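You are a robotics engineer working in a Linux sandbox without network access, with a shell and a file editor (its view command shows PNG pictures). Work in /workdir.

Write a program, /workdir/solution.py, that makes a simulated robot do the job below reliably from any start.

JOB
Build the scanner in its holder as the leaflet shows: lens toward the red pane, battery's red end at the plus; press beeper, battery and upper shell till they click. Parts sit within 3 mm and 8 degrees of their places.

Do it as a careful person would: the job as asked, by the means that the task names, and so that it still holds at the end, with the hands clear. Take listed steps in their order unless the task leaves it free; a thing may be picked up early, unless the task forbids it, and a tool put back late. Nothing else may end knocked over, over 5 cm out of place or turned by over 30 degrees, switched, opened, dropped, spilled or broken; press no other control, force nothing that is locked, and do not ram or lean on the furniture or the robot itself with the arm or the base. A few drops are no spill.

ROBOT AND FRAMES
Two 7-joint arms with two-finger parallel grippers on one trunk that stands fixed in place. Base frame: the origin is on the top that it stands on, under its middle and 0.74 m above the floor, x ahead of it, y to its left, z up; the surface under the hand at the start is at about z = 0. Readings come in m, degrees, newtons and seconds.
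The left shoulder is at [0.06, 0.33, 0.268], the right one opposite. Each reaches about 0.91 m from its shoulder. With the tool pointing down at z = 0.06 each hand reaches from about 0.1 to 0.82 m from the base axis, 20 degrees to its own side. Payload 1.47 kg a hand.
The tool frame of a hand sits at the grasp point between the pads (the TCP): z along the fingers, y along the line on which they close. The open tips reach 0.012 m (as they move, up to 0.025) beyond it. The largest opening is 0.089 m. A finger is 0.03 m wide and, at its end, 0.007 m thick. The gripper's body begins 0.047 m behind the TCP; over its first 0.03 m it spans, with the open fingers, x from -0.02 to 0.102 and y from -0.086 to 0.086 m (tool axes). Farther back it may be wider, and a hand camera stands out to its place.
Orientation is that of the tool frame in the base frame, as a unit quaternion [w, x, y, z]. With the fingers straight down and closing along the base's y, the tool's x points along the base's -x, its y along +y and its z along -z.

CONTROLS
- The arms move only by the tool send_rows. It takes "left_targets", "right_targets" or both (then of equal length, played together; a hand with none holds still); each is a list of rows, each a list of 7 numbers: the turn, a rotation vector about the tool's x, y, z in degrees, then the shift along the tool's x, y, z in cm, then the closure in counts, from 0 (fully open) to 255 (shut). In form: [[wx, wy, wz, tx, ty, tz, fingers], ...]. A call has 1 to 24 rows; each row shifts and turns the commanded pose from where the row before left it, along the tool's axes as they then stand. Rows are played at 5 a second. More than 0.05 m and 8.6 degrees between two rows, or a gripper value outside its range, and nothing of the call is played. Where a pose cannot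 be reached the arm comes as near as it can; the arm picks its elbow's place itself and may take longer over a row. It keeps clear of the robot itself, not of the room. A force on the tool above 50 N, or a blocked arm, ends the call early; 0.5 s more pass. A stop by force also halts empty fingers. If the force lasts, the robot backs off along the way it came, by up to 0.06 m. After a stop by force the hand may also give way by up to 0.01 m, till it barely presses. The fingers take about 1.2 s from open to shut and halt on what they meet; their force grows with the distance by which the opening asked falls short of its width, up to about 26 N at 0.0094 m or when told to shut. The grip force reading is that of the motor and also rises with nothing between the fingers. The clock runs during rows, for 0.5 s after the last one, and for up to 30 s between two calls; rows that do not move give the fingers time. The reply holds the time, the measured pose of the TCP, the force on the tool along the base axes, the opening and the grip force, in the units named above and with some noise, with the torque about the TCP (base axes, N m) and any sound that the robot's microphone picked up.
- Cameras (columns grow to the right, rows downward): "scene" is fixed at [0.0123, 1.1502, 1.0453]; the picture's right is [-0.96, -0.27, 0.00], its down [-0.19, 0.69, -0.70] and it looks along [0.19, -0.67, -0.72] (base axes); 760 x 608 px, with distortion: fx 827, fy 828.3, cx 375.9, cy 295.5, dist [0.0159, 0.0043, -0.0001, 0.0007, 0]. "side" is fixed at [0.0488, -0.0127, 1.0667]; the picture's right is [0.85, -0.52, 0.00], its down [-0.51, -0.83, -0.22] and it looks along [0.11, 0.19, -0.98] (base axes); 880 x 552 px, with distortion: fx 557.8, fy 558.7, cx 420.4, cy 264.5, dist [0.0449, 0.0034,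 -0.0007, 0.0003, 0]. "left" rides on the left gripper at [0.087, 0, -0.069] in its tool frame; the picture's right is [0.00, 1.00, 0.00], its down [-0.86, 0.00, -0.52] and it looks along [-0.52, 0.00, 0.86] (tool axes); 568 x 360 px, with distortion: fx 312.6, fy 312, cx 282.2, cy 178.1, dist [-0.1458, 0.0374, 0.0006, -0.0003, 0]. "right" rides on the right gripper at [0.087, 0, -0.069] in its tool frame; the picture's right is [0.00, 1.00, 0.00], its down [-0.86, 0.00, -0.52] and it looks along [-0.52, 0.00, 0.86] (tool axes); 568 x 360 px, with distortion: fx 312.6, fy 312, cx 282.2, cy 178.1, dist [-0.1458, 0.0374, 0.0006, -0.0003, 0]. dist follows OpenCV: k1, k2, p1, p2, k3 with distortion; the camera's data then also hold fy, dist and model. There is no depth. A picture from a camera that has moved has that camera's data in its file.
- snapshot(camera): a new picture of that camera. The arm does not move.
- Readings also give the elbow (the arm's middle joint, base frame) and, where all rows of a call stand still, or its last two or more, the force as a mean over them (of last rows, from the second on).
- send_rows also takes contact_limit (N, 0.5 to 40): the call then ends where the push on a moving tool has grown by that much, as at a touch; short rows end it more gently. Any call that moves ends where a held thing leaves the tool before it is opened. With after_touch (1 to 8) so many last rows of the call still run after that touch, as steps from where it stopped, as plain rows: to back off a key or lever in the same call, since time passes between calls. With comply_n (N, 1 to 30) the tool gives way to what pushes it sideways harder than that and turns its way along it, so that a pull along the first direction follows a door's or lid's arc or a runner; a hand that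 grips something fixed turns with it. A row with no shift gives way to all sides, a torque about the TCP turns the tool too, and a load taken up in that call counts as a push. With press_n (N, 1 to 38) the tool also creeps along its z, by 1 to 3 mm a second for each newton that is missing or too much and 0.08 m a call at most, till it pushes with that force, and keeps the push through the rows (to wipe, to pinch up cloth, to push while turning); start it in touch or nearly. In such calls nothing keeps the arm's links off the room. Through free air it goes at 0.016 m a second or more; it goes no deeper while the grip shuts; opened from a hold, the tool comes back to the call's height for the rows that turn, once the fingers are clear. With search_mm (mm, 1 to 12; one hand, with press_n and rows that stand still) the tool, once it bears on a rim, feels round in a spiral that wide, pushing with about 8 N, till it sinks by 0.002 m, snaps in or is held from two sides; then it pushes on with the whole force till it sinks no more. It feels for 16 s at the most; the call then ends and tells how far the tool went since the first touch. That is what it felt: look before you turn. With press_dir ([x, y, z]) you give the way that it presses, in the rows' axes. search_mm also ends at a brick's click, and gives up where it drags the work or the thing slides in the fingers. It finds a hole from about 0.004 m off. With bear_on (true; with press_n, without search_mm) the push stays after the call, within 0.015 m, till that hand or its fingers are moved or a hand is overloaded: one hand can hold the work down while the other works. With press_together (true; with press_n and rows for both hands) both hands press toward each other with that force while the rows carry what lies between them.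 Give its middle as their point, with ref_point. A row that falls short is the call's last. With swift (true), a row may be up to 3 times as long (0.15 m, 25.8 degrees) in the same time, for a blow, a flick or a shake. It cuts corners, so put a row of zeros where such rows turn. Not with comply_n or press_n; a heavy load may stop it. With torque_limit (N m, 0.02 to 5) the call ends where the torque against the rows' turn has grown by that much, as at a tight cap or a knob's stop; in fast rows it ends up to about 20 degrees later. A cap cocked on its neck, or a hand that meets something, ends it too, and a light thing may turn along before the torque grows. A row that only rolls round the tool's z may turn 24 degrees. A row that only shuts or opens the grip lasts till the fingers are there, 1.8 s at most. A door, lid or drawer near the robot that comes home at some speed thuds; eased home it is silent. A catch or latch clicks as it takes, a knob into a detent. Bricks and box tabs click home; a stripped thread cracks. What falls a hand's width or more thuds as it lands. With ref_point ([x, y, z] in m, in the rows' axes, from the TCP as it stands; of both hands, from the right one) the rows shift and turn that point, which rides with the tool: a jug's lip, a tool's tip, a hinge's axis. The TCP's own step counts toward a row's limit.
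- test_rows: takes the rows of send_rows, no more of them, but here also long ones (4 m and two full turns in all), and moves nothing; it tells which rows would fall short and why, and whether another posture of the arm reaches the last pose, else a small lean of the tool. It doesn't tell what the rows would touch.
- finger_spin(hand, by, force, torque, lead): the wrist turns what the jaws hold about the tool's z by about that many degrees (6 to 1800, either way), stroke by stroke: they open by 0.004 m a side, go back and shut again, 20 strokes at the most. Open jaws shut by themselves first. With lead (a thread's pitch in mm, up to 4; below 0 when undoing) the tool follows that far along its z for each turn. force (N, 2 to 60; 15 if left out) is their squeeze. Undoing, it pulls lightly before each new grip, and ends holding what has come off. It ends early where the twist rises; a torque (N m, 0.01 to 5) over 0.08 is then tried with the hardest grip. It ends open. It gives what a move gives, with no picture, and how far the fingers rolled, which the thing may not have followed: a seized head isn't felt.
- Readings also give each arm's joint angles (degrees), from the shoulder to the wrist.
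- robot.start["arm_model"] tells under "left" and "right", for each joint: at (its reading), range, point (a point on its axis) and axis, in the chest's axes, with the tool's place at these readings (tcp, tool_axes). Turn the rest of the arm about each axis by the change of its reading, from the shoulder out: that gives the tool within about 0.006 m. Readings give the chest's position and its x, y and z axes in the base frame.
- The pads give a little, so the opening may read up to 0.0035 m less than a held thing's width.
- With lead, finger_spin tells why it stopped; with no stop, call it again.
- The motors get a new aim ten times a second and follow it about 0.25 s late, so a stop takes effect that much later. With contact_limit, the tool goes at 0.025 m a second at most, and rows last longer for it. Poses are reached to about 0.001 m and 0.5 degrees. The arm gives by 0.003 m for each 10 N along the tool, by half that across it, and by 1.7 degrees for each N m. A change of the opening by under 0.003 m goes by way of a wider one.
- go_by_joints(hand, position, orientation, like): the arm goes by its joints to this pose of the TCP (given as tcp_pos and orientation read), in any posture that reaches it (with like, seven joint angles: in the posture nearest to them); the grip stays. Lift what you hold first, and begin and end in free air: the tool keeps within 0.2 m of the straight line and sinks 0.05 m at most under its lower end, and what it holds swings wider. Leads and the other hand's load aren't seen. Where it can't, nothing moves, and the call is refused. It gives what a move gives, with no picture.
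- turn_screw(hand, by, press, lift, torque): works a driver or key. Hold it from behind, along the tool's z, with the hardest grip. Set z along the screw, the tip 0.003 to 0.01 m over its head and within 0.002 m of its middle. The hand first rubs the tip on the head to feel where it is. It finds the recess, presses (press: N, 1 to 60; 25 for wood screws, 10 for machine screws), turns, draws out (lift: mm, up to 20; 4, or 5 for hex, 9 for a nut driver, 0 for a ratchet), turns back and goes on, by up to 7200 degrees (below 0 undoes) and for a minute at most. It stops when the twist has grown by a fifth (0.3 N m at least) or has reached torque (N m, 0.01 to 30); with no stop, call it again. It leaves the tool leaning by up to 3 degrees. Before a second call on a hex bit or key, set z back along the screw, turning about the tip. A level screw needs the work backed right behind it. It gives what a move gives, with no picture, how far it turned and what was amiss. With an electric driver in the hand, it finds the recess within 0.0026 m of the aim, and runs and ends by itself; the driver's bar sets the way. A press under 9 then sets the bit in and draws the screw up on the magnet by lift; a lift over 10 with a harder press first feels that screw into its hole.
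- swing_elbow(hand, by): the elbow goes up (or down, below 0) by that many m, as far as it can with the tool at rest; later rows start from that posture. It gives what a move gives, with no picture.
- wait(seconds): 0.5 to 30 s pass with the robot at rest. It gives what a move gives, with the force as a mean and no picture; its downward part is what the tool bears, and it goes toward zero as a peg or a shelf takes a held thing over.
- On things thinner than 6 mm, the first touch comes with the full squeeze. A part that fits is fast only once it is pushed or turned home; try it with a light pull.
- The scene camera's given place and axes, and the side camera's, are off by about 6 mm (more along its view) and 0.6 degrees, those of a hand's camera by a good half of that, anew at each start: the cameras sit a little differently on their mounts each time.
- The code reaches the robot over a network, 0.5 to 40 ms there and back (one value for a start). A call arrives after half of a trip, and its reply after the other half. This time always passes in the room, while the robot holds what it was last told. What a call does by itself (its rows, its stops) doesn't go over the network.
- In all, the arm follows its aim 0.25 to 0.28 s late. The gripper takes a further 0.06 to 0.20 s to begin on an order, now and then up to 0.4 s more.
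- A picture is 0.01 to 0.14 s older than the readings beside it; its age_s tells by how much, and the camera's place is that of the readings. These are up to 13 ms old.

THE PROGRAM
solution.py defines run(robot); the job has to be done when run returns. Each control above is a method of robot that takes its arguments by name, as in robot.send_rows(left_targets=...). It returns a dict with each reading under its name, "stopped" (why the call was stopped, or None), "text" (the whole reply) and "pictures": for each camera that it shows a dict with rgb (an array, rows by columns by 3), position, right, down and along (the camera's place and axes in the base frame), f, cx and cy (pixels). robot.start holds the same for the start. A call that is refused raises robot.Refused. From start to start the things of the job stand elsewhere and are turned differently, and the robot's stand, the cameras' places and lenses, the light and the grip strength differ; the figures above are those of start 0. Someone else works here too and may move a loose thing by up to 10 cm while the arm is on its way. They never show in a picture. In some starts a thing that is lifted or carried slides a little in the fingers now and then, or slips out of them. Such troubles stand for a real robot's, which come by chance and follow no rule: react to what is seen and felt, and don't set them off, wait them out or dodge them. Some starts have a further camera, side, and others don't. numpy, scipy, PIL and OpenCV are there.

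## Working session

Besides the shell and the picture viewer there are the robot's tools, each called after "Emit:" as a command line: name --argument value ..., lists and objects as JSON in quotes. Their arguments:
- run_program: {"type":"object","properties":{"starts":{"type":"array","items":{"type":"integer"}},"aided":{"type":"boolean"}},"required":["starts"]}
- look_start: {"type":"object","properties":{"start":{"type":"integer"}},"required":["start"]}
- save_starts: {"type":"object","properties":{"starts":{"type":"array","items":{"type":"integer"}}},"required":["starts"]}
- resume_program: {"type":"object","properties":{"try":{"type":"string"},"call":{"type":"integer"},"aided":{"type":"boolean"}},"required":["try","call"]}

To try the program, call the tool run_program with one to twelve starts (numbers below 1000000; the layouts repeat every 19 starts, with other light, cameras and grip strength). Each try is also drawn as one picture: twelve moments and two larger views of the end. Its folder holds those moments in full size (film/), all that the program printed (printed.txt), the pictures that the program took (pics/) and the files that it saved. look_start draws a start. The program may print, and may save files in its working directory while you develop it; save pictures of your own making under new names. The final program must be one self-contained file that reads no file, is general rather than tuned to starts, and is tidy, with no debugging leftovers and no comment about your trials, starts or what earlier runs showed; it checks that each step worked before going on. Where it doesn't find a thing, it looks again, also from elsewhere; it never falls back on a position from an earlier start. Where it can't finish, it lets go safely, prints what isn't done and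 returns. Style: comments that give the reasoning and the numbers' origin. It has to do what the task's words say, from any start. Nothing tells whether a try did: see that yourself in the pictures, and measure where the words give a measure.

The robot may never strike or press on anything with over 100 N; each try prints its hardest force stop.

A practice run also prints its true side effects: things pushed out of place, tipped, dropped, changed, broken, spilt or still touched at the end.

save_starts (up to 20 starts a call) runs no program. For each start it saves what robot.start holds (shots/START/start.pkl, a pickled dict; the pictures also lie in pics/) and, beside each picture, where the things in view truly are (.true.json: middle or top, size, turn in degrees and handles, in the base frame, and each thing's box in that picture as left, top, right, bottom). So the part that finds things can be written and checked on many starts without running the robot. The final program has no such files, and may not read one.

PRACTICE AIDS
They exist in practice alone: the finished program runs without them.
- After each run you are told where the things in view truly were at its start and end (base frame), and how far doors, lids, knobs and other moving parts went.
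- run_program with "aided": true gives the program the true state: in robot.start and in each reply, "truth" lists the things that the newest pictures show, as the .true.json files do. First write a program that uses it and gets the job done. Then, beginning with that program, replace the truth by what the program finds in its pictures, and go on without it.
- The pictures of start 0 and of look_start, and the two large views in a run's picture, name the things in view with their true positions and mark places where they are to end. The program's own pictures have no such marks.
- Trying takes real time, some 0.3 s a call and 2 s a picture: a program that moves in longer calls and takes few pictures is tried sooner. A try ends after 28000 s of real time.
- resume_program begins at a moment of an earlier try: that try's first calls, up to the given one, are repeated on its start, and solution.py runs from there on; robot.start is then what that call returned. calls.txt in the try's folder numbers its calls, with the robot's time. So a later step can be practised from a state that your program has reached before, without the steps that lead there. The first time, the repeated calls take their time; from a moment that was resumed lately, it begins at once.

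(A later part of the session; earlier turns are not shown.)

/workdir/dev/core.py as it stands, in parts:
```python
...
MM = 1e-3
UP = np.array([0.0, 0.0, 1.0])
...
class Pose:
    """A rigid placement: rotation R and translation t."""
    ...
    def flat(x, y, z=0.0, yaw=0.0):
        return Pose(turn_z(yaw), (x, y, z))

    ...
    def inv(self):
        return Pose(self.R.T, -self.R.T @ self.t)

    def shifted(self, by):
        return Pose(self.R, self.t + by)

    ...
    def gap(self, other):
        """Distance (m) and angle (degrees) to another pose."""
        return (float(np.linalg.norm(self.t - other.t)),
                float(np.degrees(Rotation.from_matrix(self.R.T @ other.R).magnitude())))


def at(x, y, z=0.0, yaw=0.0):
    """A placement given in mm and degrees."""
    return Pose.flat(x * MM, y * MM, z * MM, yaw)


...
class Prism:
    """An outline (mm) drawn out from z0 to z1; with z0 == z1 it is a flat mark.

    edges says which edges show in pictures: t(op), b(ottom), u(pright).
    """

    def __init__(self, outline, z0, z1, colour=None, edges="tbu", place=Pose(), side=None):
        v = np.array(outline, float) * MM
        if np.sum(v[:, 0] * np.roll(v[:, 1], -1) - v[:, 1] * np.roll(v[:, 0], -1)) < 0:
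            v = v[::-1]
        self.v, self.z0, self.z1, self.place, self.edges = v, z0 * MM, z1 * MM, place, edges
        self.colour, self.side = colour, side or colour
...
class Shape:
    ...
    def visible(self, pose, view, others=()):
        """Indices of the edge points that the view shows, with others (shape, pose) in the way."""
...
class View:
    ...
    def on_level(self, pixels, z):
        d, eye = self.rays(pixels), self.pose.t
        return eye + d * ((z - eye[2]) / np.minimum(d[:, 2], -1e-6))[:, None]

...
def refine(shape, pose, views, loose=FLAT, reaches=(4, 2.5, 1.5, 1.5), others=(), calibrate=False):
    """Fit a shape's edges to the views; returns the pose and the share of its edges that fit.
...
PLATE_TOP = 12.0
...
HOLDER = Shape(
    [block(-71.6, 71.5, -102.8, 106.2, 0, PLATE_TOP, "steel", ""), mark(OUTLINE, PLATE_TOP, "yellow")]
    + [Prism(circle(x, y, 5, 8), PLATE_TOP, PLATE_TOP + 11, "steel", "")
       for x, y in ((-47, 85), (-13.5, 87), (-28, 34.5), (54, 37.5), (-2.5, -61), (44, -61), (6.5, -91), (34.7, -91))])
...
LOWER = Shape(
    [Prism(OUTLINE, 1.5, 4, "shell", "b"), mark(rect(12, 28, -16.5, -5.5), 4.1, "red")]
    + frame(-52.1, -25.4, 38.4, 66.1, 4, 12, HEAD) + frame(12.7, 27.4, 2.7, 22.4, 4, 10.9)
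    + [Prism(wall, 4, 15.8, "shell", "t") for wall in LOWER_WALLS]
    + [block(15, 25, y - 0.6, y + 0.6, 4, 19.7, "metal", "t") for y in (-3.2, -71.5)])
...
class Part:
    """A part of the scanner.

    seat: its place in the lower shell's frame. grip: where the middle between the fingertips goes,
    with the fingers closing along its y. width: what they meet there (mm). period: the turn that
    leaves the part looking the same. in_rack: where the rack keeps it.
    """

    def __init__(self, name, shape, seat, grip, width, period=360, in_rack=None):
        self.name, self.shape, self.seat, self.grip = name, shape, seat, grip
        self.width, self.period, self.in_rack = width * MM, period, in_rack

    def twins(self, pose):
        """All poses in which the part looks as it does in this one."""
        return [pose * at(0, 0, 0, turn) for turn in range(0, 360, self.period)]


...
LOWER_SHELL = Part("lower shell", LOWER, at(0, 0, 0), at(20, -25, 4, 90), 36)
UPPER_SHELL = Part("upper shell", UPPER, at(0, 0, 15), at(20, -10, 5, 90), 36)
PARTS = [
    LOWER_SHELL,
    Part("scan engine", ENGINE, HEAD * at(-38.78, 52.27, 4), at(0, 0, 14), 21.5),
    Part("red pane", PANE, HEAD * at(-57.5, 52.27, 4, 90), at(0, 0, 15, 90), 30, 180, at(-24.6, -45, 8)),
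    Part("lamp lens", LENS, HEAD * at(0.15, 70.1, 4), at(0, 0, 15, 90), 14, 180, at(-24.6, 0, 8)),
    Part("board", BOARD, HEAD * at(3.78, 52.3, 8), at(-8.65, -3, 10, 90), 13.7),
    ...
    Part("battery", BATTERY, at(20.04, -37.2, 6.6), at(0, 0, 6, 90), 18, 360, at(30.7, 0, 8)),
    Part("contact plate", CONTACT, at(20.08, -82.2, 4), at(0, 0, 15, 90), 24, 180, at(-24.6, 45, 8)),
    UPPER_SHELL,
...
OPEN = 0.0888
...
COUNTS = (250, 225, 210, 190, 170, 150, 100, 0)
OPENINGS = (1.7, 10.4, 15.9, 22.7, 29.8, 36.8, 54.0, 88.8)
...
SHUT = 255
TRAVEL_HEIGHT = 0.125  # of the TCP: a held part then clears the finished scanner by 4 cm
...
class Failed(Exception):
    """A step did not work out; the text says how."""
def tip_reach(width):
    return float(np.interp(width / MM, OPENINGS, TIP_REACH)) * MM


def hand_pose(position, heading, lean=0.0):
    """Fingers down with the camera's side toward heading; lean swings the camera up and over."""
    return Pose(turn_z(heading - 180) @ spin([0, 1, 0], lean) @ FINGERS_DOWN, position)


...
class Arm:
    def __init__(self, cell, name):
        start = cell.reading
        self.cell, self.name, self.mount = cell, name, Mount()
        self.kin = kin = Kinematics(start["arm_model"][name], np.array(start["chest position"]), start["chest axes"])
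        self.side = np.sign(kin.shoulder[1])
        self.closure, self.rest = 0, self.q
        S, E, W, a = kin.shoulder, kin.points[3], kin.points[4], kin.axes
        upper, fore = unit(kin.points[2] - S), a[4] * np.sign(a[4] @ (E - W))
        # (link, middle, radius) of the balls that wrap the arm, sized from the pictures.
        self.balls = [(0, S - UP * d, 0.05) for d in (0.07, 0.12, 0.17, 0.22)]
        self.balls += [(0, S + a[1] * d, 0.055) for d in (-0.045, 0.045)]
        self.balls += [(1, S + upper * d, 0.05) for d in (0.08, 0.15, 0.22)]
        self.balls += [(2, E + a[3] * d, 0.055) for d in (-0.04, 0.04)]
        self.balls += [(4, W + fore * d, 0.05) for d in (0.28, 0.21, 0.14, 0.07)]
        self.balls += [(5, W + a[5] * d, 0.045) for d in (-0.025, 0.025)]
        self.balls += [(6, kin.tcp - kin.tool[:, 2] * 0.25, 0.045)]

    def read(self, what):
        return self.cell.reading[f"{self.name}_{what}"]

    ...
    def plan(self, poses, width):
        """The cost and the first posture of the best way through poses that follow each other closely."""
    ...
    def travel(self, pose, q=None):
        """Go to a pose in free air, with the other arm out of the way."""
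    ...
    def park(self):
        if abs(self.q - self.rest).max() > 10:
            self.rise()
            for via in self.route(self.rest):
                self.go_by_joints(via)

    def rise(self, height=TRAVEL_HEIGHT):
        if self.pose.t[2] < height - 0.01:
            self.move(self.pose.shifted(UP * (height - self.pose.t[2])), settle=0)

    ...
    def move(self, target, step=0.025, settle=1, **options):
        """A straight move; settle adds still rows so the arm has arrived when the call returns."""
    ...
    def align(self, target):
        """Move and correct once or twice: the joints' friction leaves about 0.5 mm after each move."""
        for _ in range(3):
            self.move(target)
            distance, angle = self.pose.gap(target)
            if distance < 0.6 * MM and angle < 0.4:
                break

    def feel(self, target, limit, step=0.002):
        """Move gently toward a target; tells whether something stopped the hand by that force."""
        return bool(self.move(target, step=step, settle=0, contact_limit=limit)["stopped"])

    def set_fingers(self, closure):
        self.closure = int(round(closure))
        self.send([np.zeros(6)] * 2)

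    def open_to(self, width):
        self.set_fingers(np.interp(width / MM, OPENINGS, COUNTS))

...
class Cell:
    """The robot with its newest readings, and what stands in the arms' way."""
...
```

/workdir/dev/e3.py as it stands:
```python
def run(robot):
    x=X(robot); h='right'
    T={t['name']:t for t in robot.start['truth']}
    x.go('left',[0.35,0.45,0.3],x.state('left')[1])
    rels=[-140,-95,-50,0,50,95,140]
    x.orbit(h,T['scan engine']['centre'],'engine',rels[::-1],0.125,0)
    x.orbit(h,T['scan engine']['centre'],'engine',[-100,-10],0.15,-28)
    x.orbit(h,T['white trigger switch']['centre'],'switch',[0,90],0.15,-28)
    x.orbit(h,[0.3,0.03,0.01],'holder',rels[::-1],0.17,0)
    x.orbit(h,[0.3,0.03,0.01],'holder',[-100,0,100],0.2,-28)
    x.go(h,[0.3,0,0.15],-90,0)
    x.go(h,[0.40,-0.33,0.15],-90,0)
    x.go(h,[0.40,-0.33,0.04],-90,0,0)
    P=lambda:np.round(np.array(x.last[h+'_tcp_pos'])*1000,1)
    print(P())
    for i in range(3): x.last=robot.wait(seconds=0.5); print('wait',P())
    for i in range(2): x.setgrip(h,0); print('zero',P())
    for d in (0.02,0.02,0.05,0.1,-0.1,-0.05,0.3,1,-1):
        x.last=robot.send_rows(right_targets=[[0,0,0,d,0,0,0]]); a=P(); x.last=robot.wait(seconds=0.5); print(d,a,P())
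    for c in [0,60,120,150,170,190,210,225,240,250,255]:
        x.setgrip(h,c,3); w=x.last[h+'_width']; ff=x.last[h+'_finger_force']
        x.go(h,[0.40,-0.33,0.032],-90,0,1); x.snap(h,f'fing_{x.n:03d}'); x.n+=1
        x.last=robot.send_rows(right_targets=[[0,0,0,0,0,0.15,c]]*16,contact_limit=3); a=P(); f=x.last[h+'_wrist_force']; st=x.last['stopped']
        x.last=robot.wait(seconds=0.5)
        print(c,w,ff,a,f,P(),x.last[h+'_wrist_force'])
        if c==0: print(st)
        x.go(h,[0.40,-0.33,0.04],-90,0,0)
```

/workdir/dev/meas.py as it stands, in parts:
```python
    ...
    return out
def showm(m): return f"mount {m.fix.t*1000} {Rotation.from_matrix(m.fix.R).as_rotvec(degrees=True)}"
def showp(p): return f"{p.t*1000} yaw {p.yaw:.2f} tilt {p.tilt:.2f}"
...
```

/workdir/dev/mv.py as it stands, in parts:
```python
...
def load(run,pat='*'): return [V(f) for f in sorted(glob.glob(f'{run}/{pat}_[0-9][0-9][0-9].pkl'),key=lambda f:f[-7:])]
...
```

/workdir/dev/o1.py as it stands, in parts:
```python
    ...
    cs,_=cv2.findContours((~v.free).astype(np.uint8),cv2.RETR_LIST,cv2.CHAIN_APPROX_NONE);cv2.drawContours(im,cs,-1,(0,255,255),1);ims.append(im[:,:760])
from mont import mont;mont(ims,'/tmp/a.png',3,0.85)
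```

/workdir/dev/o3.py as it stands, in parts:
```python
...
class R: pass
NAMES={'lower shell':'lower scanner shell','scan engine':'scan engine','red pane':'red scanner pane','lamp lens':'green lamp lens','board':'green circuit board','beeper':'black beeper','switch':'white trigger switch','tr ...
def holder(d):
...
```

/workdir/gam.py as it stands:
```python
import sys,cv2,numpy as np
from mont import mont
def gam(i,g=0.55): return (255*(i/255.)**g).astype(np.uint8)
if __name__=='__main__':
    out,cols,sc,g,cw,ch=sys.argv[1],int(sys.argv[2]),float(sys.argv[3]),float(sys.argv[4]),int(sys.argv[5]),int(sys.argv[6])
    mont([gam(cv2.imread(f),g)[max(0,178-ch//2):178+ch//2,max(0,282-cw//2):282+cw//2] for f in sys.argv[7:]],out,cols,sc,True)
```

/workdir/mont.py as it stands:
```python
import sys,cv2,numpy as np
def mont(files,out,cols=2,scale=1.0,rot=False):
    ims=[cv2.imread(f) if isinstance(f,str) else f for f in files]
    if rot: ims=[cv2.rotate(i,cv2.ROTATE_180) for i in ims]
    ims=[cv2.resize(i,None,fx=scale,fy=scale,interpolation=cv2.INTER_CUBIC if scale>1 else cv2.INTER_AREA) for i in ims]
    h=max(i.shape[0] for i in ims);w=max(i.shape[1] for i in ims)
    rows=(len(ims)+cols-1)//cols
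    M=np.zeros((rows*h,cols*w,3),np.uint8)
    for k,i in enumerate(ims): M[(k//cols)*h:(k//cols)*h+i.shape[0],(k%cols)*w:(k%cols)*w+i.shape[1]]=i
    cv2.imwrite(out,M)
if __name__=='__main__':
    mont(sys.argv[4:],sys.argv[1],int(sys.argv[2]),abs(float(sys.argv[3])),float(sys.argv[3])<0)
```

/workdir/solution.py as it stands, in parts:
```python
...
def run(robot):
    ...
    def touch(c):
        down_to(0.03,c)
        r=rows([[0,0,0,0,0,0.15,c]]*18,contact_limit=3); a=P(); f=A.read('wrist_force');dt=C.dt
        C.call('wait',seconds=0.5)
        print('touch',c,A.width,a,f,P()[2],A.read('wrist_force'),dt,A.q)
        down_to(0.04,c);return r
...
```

```bash
cd /workdir/dev; cat > job1.py <<'E'
import pickle,time
NAMES={'lower shell':'lower scanner shell','scan engine':'scan engine','red pane':'red scanner pane','lamp lens':'green lamp lens','board':'green circuit board','beeper':'black beeper','switch':'white trigger switch','trigger':'orange trigger','battery':'blue battery','contact plate':'charging contact plate','upper shell':'upper scanner shell'}
np.set_printoptions(suppress=True,precision=2,linewidth=170)
def sp(p): return f"{p.t*1000} yaw {p.yaw:.1f} tilt {p.tilt:.1f}"
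def sm(m): return f"mount {m.fix.t*1000} {Rotation.from_matrix(m.fix.R).as_rotvec(degrees=True)}"
TRUTH={};N=[0,0]
_call=Cell.call
def call(self,control,**k):
    r=_call(self,control,**k);N[0]+=1
    for t in r.get('truth',[]) or []: TRUTH[t['name']]=t
    ex=[l for l in r['text'].split('\n') if 'sound' in l or 'hear' in l or 'click' in l or 'thud' in l]
    if r['stopped'] or ex: print('   call',N[0],control,(r['stopped'] or '')[:110],ex)
    return r
Cell.call=call
_look=Arm.look
def look(self,tag='v'):
    v=_look(self);N[1]+=1
    pickle.dump(dict(pictures={self.name:self.cell.reading['pictures'][self.name]},reading={k:x for k,x in self.cell.reading.items() if k not in('pictures','truth')},truth=dict(TRUTH),fix=(self.mount.fix.R,self.mount.fix.t),free=np.packbits(v.free)),open(f'{tag.replace(" ","")}_{N[1]:03d}.pkl','wb'))
    return v
Arm.look=look
def true_pose(name):
    t=TRUTH[name];return Pose.flat(*t['centre'][:2],t['centre'][2]-t['size'][2]/2,t['yaw'])

def above(pose): return pose.shifted(UP*(TRAVEL_HEIGHT-pose.t[2]))
def hold(part,flip): return part.grip*hand_pose((0,0,0),flip)*Pose(t=(0,0,-tip_reach(part.width)))
LEVEL=(20,20,1.5,1e-3,1e-3,20)
class Job:
    def __init__(self,robot):
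        self.cell=Cell(robot);self.arms=self.cell.arms;self.built=[]
    def survey(self):
        views=[]
        for arm in self.arms: arm.rise(0.32);arm.rest=arm.q
        for arm in self.arms:
            s=arm.side
            for pose in (hand_pose((0.34,s*0.45,0.30),0),) if 0 else ():
                pass
            arm.travel(hand_pose((0.34,s*0.45,0.31),0));views.append(arm.look('survey'));arm.rest=arm.q
        for arm in self.arms:
            s=arm.side
            for pose in (hand_pose((0.46,s*0.22,0.36),0,35),hand_pose((0.33,s*0.04,0.31),0)):
                arm.travel(pose);views.append(arm.look('survey'))
            arm.rest=arm.plan([hand_pose((.26,.53*s,.25),45*s)],OPEN)[1]
        l=TRUTH['leaflet'];self.cell.leaflet=Pose.flat(*l['centre'][:2],0,l['yaw'])*at(0,-96.5)
        best=None
        for v in views:
            r=v.rgb.astype(float)+4;a=np.log(r[...,0]/r[...,1]);b=np.log(r[...,2]/r[...,1])
            n,lab,st,ce=cv2.connectedComponentsWithStats(((b<-0.7)&(abs(a-.16)<.15)).astype(np.uint8))
            for k in np.argsort(-st[1:,4])[:1]+1:
                y,x=np.nonzero(lab==k);P=v.on_level(np.c_[x,y],.012).mean(0)
                p,s=refine(HOLDER,Pose.flat(*P[:2],0,-90)*at(-12,-15),[v],reaches=(10,6,4,2));s*=min(1,len(HOLDER.visible(p,v))/300)
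                if best is None or s>best[0]: best=s,p
        self.holder=best[1];print('holder',sp(self.holder),best[0])
    def calibrate(self,arm):
        views=[];c=self.holder((0.008,0.005,0));out=np.degrees(np.arctan2(*(c-arm.kin.shoulder)[1::-1]))
        for turn,lean,z in ((-110,0,.125),(-40,0,.125),(0,30,.14),(40,0,.125),(110,0,.125)):
            pose=hand_pose(c+UP*z,out+turn,lean)*Pose(t=(-0.001*lean,0,0))
            if arm.plan([pose],OPEN)[1] is None: print('skip',turn);continue
            arm.travel(pose);views.append(arm.look('holder'))
        self.holder,s=refine(HOLDER,self.holder,views,(20,20,2,1e-3,1e-3,20),(16,12,8,5,3,2,1.5,1.5),calibrate=True)
        print('calibrated',arm.name,sp(self.holder),round(s,2),sm(arm.mount))
        for v in views: print('   ',(refine(HOLDER,self.holder,[v],LEVEL,(2,1.5))[0].t-self.holder.t)*1000)
    def choose(self,part,pose,goal):
        options=[]
        for arm in self.arms:
            for flip in (0,180):
                h=hold(part,flip);c2,q2=arm.plan([above(goal*h),goal*h],part.width+.006)
                if q2 is None: continue
                for twin in part.twins(pose):
                    c1,q1=arm.plan([above(twin*h),twin*h],part.width+.014)
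                    if q1 is not None: options.append((c1+c2+0.3*(abs(arm.q-arm.rest).max()<10),arm,h,twin,q1,q2))
        if not options: raise Failed('no grasp')
        return min(options,key=lambda o:o[0])
    def others(self): return [(p.shape,self.shell*p.seat) for p in self.built]
    def fit(self,part):
        print('=====',part.name,'call',N[0],'clock',self.cell.reading['clock'])
        pickle.dump(dict(holder=(self.holder.R,self.holder.t),shell=(self.shell.R,self.shell.t),leaf=(self.cell.leaflet.R,self.cell.leaflet.t),fix=[(a.mount.fix.R,a.mount.fix.t) for a in self.arms],rest=[a.rest for a in self.arms],closure=[a.closure for a in self.arms],truth=TRUTH,model=self.cell.reading['arm_model']),open(f'state{N[0]}.pk','wb'))
        pose=true_pose(NAMES[part.name]);goal=self.shell*part.seat
        cost,arm,h,pose,q1,q2=self.choose(part,pose,goal);print(arm.name,round(cost,1),q1,q2)
        arm.travel(above(pose*h),q1)
        arm.closure=int(np.interp(part.width/MM+16,OPENINGS,COUNTS))
        arm.move(above(pose*h)*Pose(t=(-0.04,0,0.02)));v1=arm.look(part.name)
        t=true_pose(NAMES[part.name]);pose=min(part.twins(t),key=lambda p:p.gap(pose)[1])
        loose=LEVEL if part.period!=30 else LEVEL[:5]+(1e-3,)
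        pose,s=refine(part.shape,pose,[v1],loose,(5,3,2,1.5));print('first',sp(pose),round(s,2),'truth',sp(t))
        arm.move((pose*h).shifted(UP*0.03));v2=arm.look(part.name)
        pose,s=refine(part.shape,pose,[v1,v2],loose,(3,2,1.5,1.5));print('second',sp(pose),round(s,2))
        arm.align((pose*h).shifted(UP*0.016))
        hit=arm.feel(pose*h,5,0.003);print('down',hit,(arm.pose.t-(pose*h).t)*1000)
        arm.set_fingers(SHUT);print('width',arm.width,arm.read('finger_force'),arm.read('wrist_force'))
        off=(h.inv().t-(arm.pose.inv()*pose).t)*(1,0,1);held=h.inv().shifted(-off);print('off',off*1000)
        arm.move(arm.pose.shifted(UP*0.03));v=arm.look(part.name)
        p,s=refine(part.shape,v.hand*held,[v],(3,3,3,3,3,3),(3,2,1.5));print('in hand',sp(held.inv()*v.hand.inv()*p),round(s,2),arm.width)
        arm.travel(above(goal*h),q2)
        arm.move((goal*held.inv()).shifted(UP*0.035));v=arm.look(part.name)
        p,s=refine(part.shape,v.hand*held,[v],(3,3,3,3,3,3),(3,2,1.5));print('in hand',sp(held.inv()*v.hand.inv()*p),round(s,2),arm.width)
        if part is LOWER_SHELL:
            p,s=refine(HOLDER,self.holder,[v],LEVEL,(3,2,1.5),[(part.shape,v.hand*held)]);self.shell=p*at(0,0,PLATE_TOP)
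        else:
            self.shell,s=refine(LOWER,self.shell,[v],LEVEL,(3,2,1.5),self.others()+[(part.shape,v.hand*held)])
        print('shell',sp(self.shell),round(s,2))
        target=self.shell*part.seat*held.inv()
        arm.align(target.shifted(UP*0.015));print('aligned',(arm.pose.t-target.t)*1000)
        hit=arm.feel(target.shifted(-UP*0.004),8,0.0015);print('in',hit,(arm.pose.t-target.t)*1000,arm.read('wrist_force'),arm.width)
        if arm.pose.t[2]-target.t[2]>0.001:
            hit=arm.feel(target.shifted(-UP*0.006),18,0.001);print('again',hit,(arm.pose.t-target.t)*1000,arm.read('wrist_force'),arm.width)
        arm.look(part.name)
        arm.open_to(part.width+0.005);print('opened',arm.width,arm.read('wrist_force'))
        arm.move(arm.pose.shifted(UP*0.06));v=arm.look(part.name)
        if part is LOWER_SHELL: self.shell,s=refine(LOWER,self.shell,[v],LEVEL,(3,2,1.5));print('placed',sp(self.shell),s)
        else:
            p,s=refine(part.shape,self.shell*part.seat,[v],(3,3,3,3,3,3),(4,3,2,1.5),self.others()+[(LOWER,self.shell)]);print('seated',sp((self.shell*part.seat).inv()*p),round(s,2))
            self.built.append(part)
        print('TRUE',TRUTH.get(NAMES[part.name]),'want',sp(self.shell*part.seat))
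        spots={'beeper':[(0,0,16,0)],'battery':[(0,0,18,90)],'upper shell':[(-30,62,17,0),(30,45,17,0),(20,-62,17,0)]}.get(part.name,[])
        for x,y,z,_ in spots:
            tip=Pose(arm.pose.R,(self.shell*part.seat)(np.array([x,y,z])*MM)+UP*tip_reach(0))
            if part.name=='beeper': tip=Pose(arm.pose.R,(self.shell*part.seat)(np.array([7,0,z])*MM)+UP*tip_reach(0))
            arm.closure=250;arm.move(tip.shifted(UP*0.03),settle=4);arm.move(tip.shifted(UP*0.01))
            for lim in (4,15,25):
                hit=arm.feel(tip.shifted(-UP*0.012),lim,0.001);print('press',lim,hit,(arm.pose.t-tip.t)*1000,arm.read('wrist_force'))
            arm.move(tip.shifted(UP*0.03))
        if spots: arm.rise();arm.look(part.name);print('TRUE',TRUTH.get(NAMES[part.name]))
def run(robot):
    for t in robot.start['truth']: TRUTH[t['name']]=t
    job=Job(robot);job.survey()
    for arm in job.arms[::-1]: job.calibrate(arm)
    job.shell=job.holder*at(0,0,PLATE_TOP)
    for part in PARTS: job.fit(part)
    for arm in job.arms: arm.park()
E
cat core.py job1.py > ../solution.py; python3 -c "
import ast;ast.parse(open('/workdir/solution.py').read())"
```

```text
(no output)
```

Emit:
run_program --starts '[4]' --aided true

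```text
start 4: the program crashed; ended at 177 s after 159 calls; force stops 0; side effects: shell lower is still touched; scan engine is still touched; picture: runs/006_start4/film.png
truly, at the start (base frame, m): lower scanner shell middle [0.396, 0.206, 0.011], turned 43.0 degrees; red scanner pane middle [0.268, -0.075, 0.02], turned -94.0 degrees; green lamp lens middle [0.313, -0.078, 0.02], turned -94.0 degrees; charging contact plate middle [0.357, -0.08, 0.02], turned -94.0 degrees; scan engine middle [0.141, -0.017, 0.011], turned 156.0 degrees; green circuit board middle [0.289, -0.271, 0.009], turned 171.0 degrees; white trigger switch middle [0.31, -0.319, 0.011], turned -104.0 degrees; orange trigger middle [0.458, -0.25, 0.011], turned -93.0 degrees; black beeper middle [0.161, -0.201, 0.008], turned -22.0 degrees; blue battery middle [0.309, -0.131, 0.017], turned -94.0 degrees; upper scanner shell middle [0.462, 0.436, 0.009], turned -145.0 degrees; leaflet middle [0.604, 0.07, 0.133], turned -90.0 degrees; small parts rack middle [0.311, -0.102, 0.008], turned -94.0 degrees
truly, at the end (base frame, m): lower scanner shell middle [0.336, 0.099, 0.102], turned 180.0 degrees; red scanner pane middle [0.268, -0.075, 0.02], turned -94.0 degrees; green lamp lens middle [0.313, -0.078, 0.02], turned -94.0 degrees; charging contact plate middle [0.358, -0.081, 0.02], turned -94.0 degrees; scan engine middle [0.36, 0.039, 0.114], turned 164.0 degrees; green circuit board middle [0.289, -0.271, 0.009], turned 171.0 degrees; white trigger switch middle [0.31, -0.319, 0.011], turned -104.0 degrees; orange trigger middle [0.458, -0.25, 0.011], turned -93.0 degrees; black beeper middle [0.161, -0.201, 0.008], turned -22.0 degrees; blue battery middle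 [0.309, -0.131, 0.017], turned -94.0 degrees; upper scanner shell middle [0.462, 0.436, 0.009], turned -145.0 degrees; small parts rack middle [0.311, -0.103, 0.008], turned -94.0 degrees; leaflet middle [0.604, 0.07, 0.133], turned -90.0 degrees
014, 0.004, 0.023], 'yaw': -94.0, 'tilt': 0, 'foot_top_z': [0.008, 0.031]} want [374.25  29.08  20.27] yaw -106.1 tilt 0.0
===== board call 134 clock 153.1
left 0.3 [ 67.16  40.05   1.69  77.02  -1.22  62.96 -30.  ] [ 85.91  -2.33 -41.35 137.38  -2.2   44.4   30.  ]
first [ 288.4  -271.06   -1.34] yaw 170.2 tilt 0.0 0.87 truth [ 289.  -271.     0.5] yaw 171.0 tilt 0.0
second [ 288.41 -270.95   -1.87] yaw 170.3 tilt 0.0 0.65
   call 143 send_rows stopped in row 3 (left hand): the force on the tool changed by as much as was asked; the commanded pose now li []
down True [ 0.76 -3.54 23.75]
width 0.0222 26.9 [-0.9, 0.7, 2.7]
off [  4.57  -0.   -24.59]
in hand [-0.45  1.49  0.97] yaw -3.6 tilt 3.3 0.32 0.0222
in hand [-0.19  1.09  1.22] yaw 0.4 tilt 0.6 0.32 0.0222
shell [306.44  48.79  14.59] yaw -90.7 tilt 0.0 0.28
aligned [ 0.49 -0.01 15.4 ]
in False [-0.21  1.09 -4.6 ] [-0.2, 0.0, -0.2] 0.0222
opened 0.0222 [-1.3, 0.5, 0.0]
seated [ 1.64 -2.58  2.05] yaw -2.1 tilt 10.7 0.18
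TRUE {'name': 'green circuit board', 'centre': [0.289, -0.271, 0.009], 'size': [0.051, 0.025, 0.017], 'yaw': 171.0, 'tilt': 0, 'foot_top_z': [0.0, 0.017]} want [355.76  31.    22.59] yaw -105.7 tilt 0.0
===== beeper call 158 clock 176.3
left 1.0 [ 82.99  20.    -4.92 108.78   2.16  51.32 -95.  ] [119.58   1.57 -72.36 134.79   2.13  44.77 120.  ]
Traceback (most recent call last):
  File "solution.py", line 916, in run
    for part in PARTS: job.fit(part)
                       ~~~~~~~^^^^^^
  File "solution.py", line 867, in fit
    arm.travel(above(pose*h),q1)
    ~~~~~~~~~~^^^^^^^^^^^^^^^^^^
  File "solution.py", line 703, in travel
    self.go_by_joints(q, pose)
    ~~~~~~~~~~~~~~~~~^^^^^^^^^
  File "solution.py", line 688, in go_by_joints
    self.cell.call("go_by_joints", hand=self.name, position=pose.t.tolist(), orientation=[w, x, y, z],
    ~~~~~~~~~~~~~~^^^^^^^^^^^^^^^^^^^^^^^^^^^^^^^^^^^^^^^^^^^^^^^^^^^^^^^^^^^^^^^^^^^^^^^^^^^^^^^^^^^^
  File "solution.py", line 797, in call
    r=_call(self,control,**k);N[0]+=1
  File "solution.py", line 773, in call
    raise Failed(f"{control} was refused: {refusal}") from None
<run_path>.Failed: go_by_joints was refused: it found no way there; nothing moved
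```

```bash
cd /workdir; cat runs/006_start4/printed.txt | cut -c1-220 | head -120
```

```text
holder [306.57  50.31  -0.  ] yaw -89.9 tilt 0.0 0.8523967933815677
calibrated right [305.31  49.46   0.51] yaw -90.5 tilt 0.0 0.94 mount [ 2.45  1.56 -3.68] [-0.27 -0.24  0.61]
    [-0.08  0.11 -0.36]
    [ 0.08 -0.03 -0.05]
    [0.03 0.   0.18]
    [-0.32  0.1   0.16]
    [ 0.22  0.01 -0.04]
calibrated left [305.01  49.69  -0.39] yaw -90.6 tilt 0.0 0.94 mount [-5.45  1.88 -3.76] [0.01 0.24 0.32]
    [-0.05  0.18 -0.15]
    [ 0.12 -0.13  0.03]
    [-0.  0. -0.]
    [0.12 0.06 0.09]
    [-0.2  -0.15 -0.07]
===== lower shell call 40 clock 50.1
left 0.2 [  0.92  -6.57  18.34 142.35   2.98  43.93 -30.  ] [  37.28   -9.95   16.54  145.78    4.07   43.85 -130.  ]
first [395.82 205.95   0.25] yaw 42.3 tilt 0.0 0.82 truth [396. 206.   0.] yaw 43.0 tilt 0.0
second [396.01 206.25   0.26] yaw 42.4 tilt 0.0 0.66
down False [-0.13  0.54 -0.42]
width 0.0362 27.9 [0.6, 0.5, -0.3]
off [-0.71 -0.    0.48]
in hand [ 0.07 -0.01 -0.06] yaw -0.3 tilt 0.5 0.78 0.0362
in hand [ 0.47 -0.3   0.46] yaw 0.1 tilt 1.5 0.64 0.0362
shell [305.28  48.84  12.05] yaw -90.6 tilt 0.0 0.95
aligned [ 0.31 -0.19 14.78]
   call 58 send_rows stopped in row 13 (left hand): the force on the tool changed by as much as was asked; the commanded pose now l []
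in True [0.41 0.71 0.28] [0.2, 0.9, 0.6] 0.0362
opened 0.0411 [-0.9, -0.8, 0.1]
placed [305.47  48.87  12.04] yaw -90.9 tilt 0.0 0.8347661896387292
TRUE {'name': 'lower scanner shell', 'centre': [0.306, 0.05, 0.023], 'size': [0.104, 0.175, 0.022], 'yaw': -90.0, 'tilt': 0, 'foot_top_z': [0.012, 0.034]} want [305.47  48.87  12.04] yaw -90.9 tilt 0.0
===== scan engine call 62 clock 75.5
left 0.4 [ 47.26 -14.41  29.86 148.62  10.2   44.41  45.  ] [ 49.4   -4.27  -9.26 140.17  -0.99  44.06 115.  ]
first [140.03 -17.03  -2.74] yaw 155.7 tilt 0.0 0.84 truth [141. -17.   0.] yaw 156.0 tilt 0.0
second [140.71 -16.89  -0.64] yaw 155.7 tilt 0.0 0.75
down False [ 0.19 -1.01 -0.34]
width 0.0221 27.8 [0.4, 0.1, 0.0]
off [0.3  0.   0.35]
in hand [ 0.52  0.12 -0.66] yaw -0.5 tilt 0.3 0.94 0.0221
in hand [ 0.77 -0.32 -0.28] yaw -0.2 tilt 1.5 0.95 0.0221
shell [304.76  49.86  11.93] yaw -90.9 tilt 0.0 0.82
aligned [-0.64  0.49 14.84]
   call 83 send_rows stopped in row 13 (left hand): the force on the tool changed by as much as was asked; the commanded pose now l []
in True [0.76 0.29 0.74] [-1.0, 0.4, 1.0] 0.0221
opened 0.0255 [1.0, 2.3, 0.3]
seated [-0.17  0.35  4.  ] yaw -0.5 tilt 4.9 0.28
TRUE {'name': 'scan engine', 'centre': [0.366, 0.073, 0.088], 'size': [0.021, 0.022, 0.022], 'yaw': -106.0, 'tilt': 2, 'foot_top_z': [0.076, 0.099]} want [365.66  72.81  15.93] yaw -105.9 tilt 0.0
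===== red pane call 87 clock 103.6
left 0.2 [  50.82    5.49   12.13  128.8    -1.6    45.86 -120.  ] [ 65.59  -6.5  -27.96 141.81  -4.38  44.03 -65.  ]
first [266.97 -76.02   8.41] yaw -93.8 tilt 0.0 0.7 truth [268.  -75.    8.5] yaw -94.0 tilt 0.0
second [266.84 -76.15   8.86] yaw -94.4 tilt 0.0 0.54
   call 97 send_rows stopped in row 3 (left hand): the force on the tool changed by as much as was asked; the commanded pose now li []
down True [ 0.26 -1.15 18.66]
width 0.0223 27.7 [-0.5, 3.1, 12.3]
off [ -2.22  -0.   -23.03]
in hand [-0.24 -0.95  2.11] yaw -1.5 tilt 2.9 0.51 0.0223
in hand [-0.59 -0.63  1.28] yaw -1.7 tilt 3.3 0.52 0.0223
shell [305.12  48.42  13.59] yaw -90.7 tilt 0.0 0.25
aligned [ 0.01  0.01 14.49]
in False [-0.49 -1.09 -3.81] [-0.1, 0.2, -0.6] 0.0223
opened 0.0363 [0.4, 0.6, -0.6]
seated [ 0.21 -0.86 -0.21] yaw -0.1 tilt 0.9 0.17
TRUE {'name': 'red scanner pane', 'centre': [0.268, -0.075, 0.02], 'size': [0.03, 0.004, 0.023], 'yaw': -94.0, 'tilt': 0, 'foot_top_z': [0.008, 0.031]} want [370.99  89.65  17.59] yaw -15.7 tilt 0.0
===== lamp lens call 110 clock 129.7
left 0.4 [ 53.45   9.61   4.88 123.34  -1.11  47.11  55.  ] [ -1.77   2.37  45.8  133.39  -2.4   45.    30.  ]
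first [312.68 -78.13   7.92] yaw -93.6 tilt 0.0 0.79 truth [313.  -78.    8.5] yaw -94.0 tilt 0.0
second [313.05 -78.13   9.42] yaw -93.5 tilt 0.0 0.56
   call 119 send_rows stopped in row 3 (left hand): the force on the tool changed by as much as was asked; the commanded pose now li []
down True [ 2.35 -2.37 20.95]
width 0.0219 27.2 [0.5, -0.9, 4.6]
off [  3.26   0.   -21.41]
in hand [-0.57 -0.3   0.39] yaw -0.6 tilt 0.5 0.28 0.0219
in hand [0.22 0.55 0.54] yaw -2.0 tilt 2.3 0.36 0.0219
shell [306.95  48.71  16.27] yaw -91.1 tilt 0.0 0.22
aligned [-0.47  0.72 15.19]
in False [ 0.33  0.32 -5.21] [-0.8, 0.1, -1.0] 0.0219
opened 0.0219 [0.3, 0.1, -0.6]
seated [ 0.35 -0.94  0.58] yaw -0.6 tilt 0.5 0.24
TRUE {'name': 'green lamp lens', 'centre': [0.313, -0.078, 0.02], 'size': [0.014, 0.004, 0.023], 'yaw': -94.0, 'tilt': 0, 'foot_top_z': [0.008, 0.031]} want [374.25  29.08  20.27] yaw -106.1 tilt 0.0
===== board call 134 clock 153.1
left 0.3 [ 67.16  40.05   1.69  77.02  -1.22  62.96 -30.  ] [ 85.91  -2.33 -41.35 137.38  -2.2   44.4   30.  ]
first [ 288.4  -271.06   -1.34] yaw 170.2 tilt 0.0 0.87 truth [ 289.  -271.     0.5] yaw 171.0 tilt 0.0
second [ 288.41 -270.95   -1.87] yaw 170.3 tilt 0.0 0.65
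   call 143 send_rows stopped in row 3 (left hand): the force on the tool changed by as much as was asked; the commanded pose now li []
down True [ 0.76 -3.54 23.75]
width 0.0222 26.9 [-0.9, 0.7, 2.7]
off [  4.57  -0.   -24.59]
in hand [-0.45  1.49  0.97] yaw -3.6 tilt 3.3 0.32 0.0222
in hand [-0.19  1.09  1.22] yaw 0.4 tilt 0.6 0.32 0.0222
shell [306.44  48.79  14.59] yaw -90.7 tilt 0.0 0.28
aligned [ 0.49 -0.01 15.4 ]
in False [-0.21  1.09 -4.6 ] [-0.2, 0.0, -0.2] 0.0222
opened 0.0222 [-1.3, 0.5, 0.0]
seated [ 1.64 -2.58  2.05] yaw -2.1 tilt 10.7 0.18
TRUE {'name': 'green circuit board', 'centre': [0.289, -0.271, 0.009], 'size': [0.051, 0.025, 0.017], 'yaw': 171.0, 'tilt': 0, 'foot_top_z': [0.0, 0.017]} want [355.76  31.    22.59] yaw -105.7 tilt 0.0
===== beeper call 158 clock 176.3
left 1.0 [ 82.99  20.    -4.92 108.78   2.16  51.32 -95.  ] [119.58   1.57 -72.36 134.79   2.13  44.77 120.  ]
Traceback (most recent call last):
  File "solution.py", line 916, in run
    for part in PARTS: job.fit(part)
                       ~~~~~~~^^^^^^
  File "solution.py", line 867, in fit
    arm.travel(above(pose*h),q1)
    ~~~~~~~~~~^^^^^^^^^^^^^^^^^^
  File "solution.py", line 703, in travel
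    self.go_by_joints(q, pose)
    ~~~~~~~~~~~~~~~~~^^^^^^^^^
  File "solution.py", line 688, in go_by_joints
    self.cell.call("go_by_joints", hand=self.name, position=pose.t.tolist(), orientation=[w, x, y, z],
    ~~~~~~~~~~~~~~^^^^^^^^^^^^^^^^^^^^^^^^^^^^^^^^^^^^^^^^^^^^^^^^^^^^^^^^^^^^^^^^^^^^^^^^^^^^^^^^^^^^
  File "solution.py", line 797, in call
    r=_call(self,control,**k);N[0]+=1
  File "solution.py", line 773, in call
    raise Failed(f"{control} was refused: {refusal}") from None
<run_path>.Failed: go_by_joints was refused: it found no way there; nothing moved
```

View /workdir/runs/006_start4/film.png

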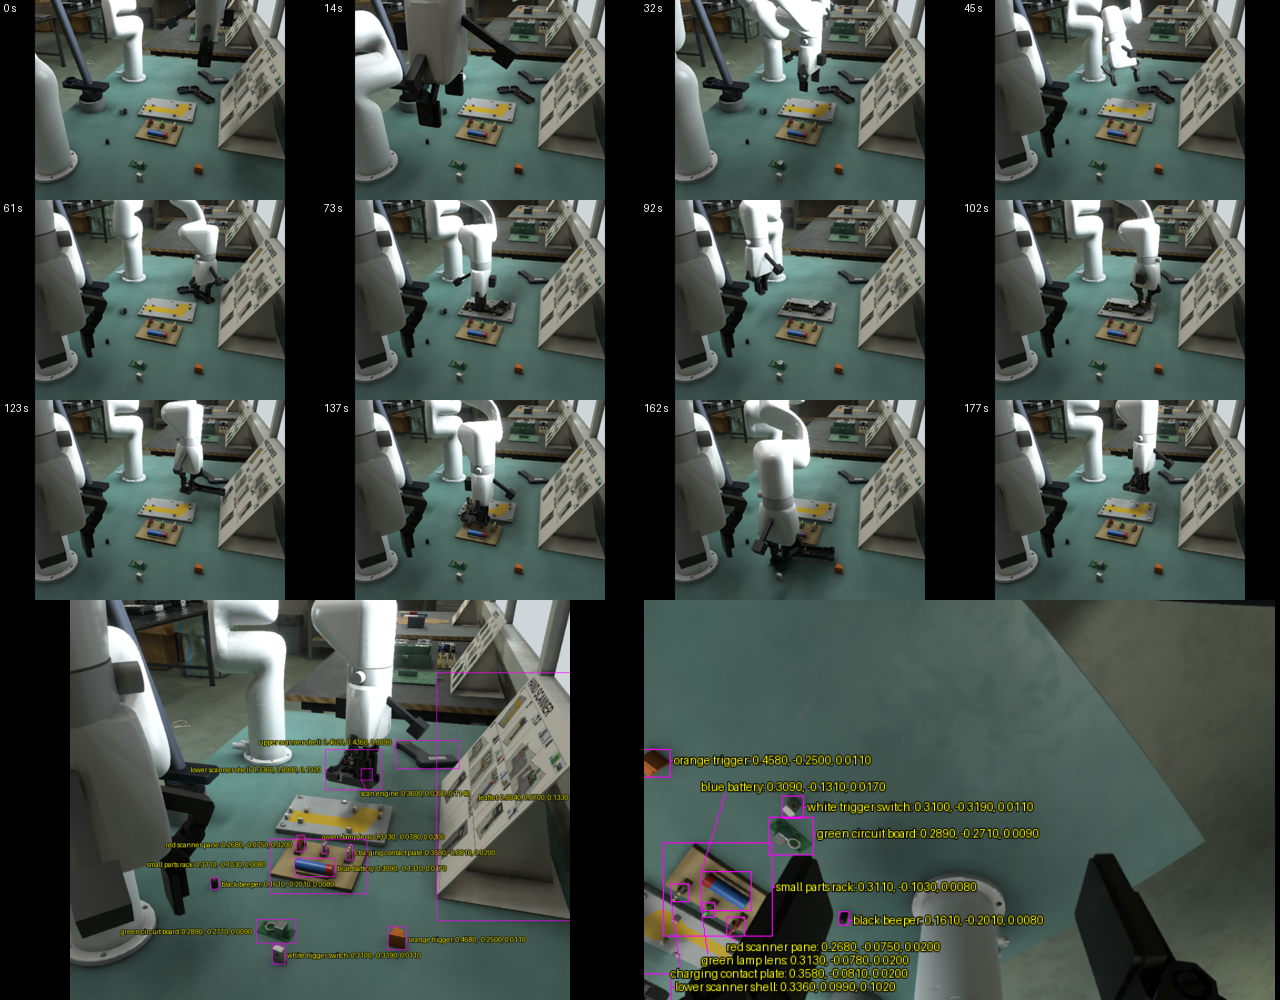

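```bash
cd /workdir/dev; cat > show.py <<'E'
import sys,pickle,glob,cv2,numpy as np
sys.path.append('/workdir');from mont import mont
# show.py run cols scale gamma crop(x0,x1,y0,y1) numbers...
run=glob.glob(f'/workdir/runs/{sys.argv[1]}*')[0];cols=int(sys.argv[2]);sc=float(sys.argv[3]);g=float(sys.argv[4]);x0,x1,y0,y1=map(int,sys.argv[5].split(','));ims=[]
for n in sys.argv[6:]:
    for f in sorted(glob.glob(f'{run}/*_{int(n):03d}.pkl') if n.isdigit() else glob.glob(f'{run}/{n}_*.pkl')):
        p=list(pickle.load(open(f,'rb'))['pictures'].values())[0]
        im=cv2.resize((255*(p['rgb'][y0:y1,x0:x1,::-1]/255.)**g).astype(np.uint8),None,fx=sc,fy=sc,interpolation=cv2.INTER_CUBIC)
        cv2.putText(im,f.split('/')[-1][:-4],(5,15),0,0.5,(0,255,255),1);ims.append(im)
mont(ims,'/tmp/a.png',cols)
E
python3 show.py 006 3 2 0.55 140,420,100,340 scanengine; cd ..; python3 gam.py /tmp/b.png 3 2 0.45 300 220 runs/003_start1/lower_00[0-5].png
```

```text
(no output)
```

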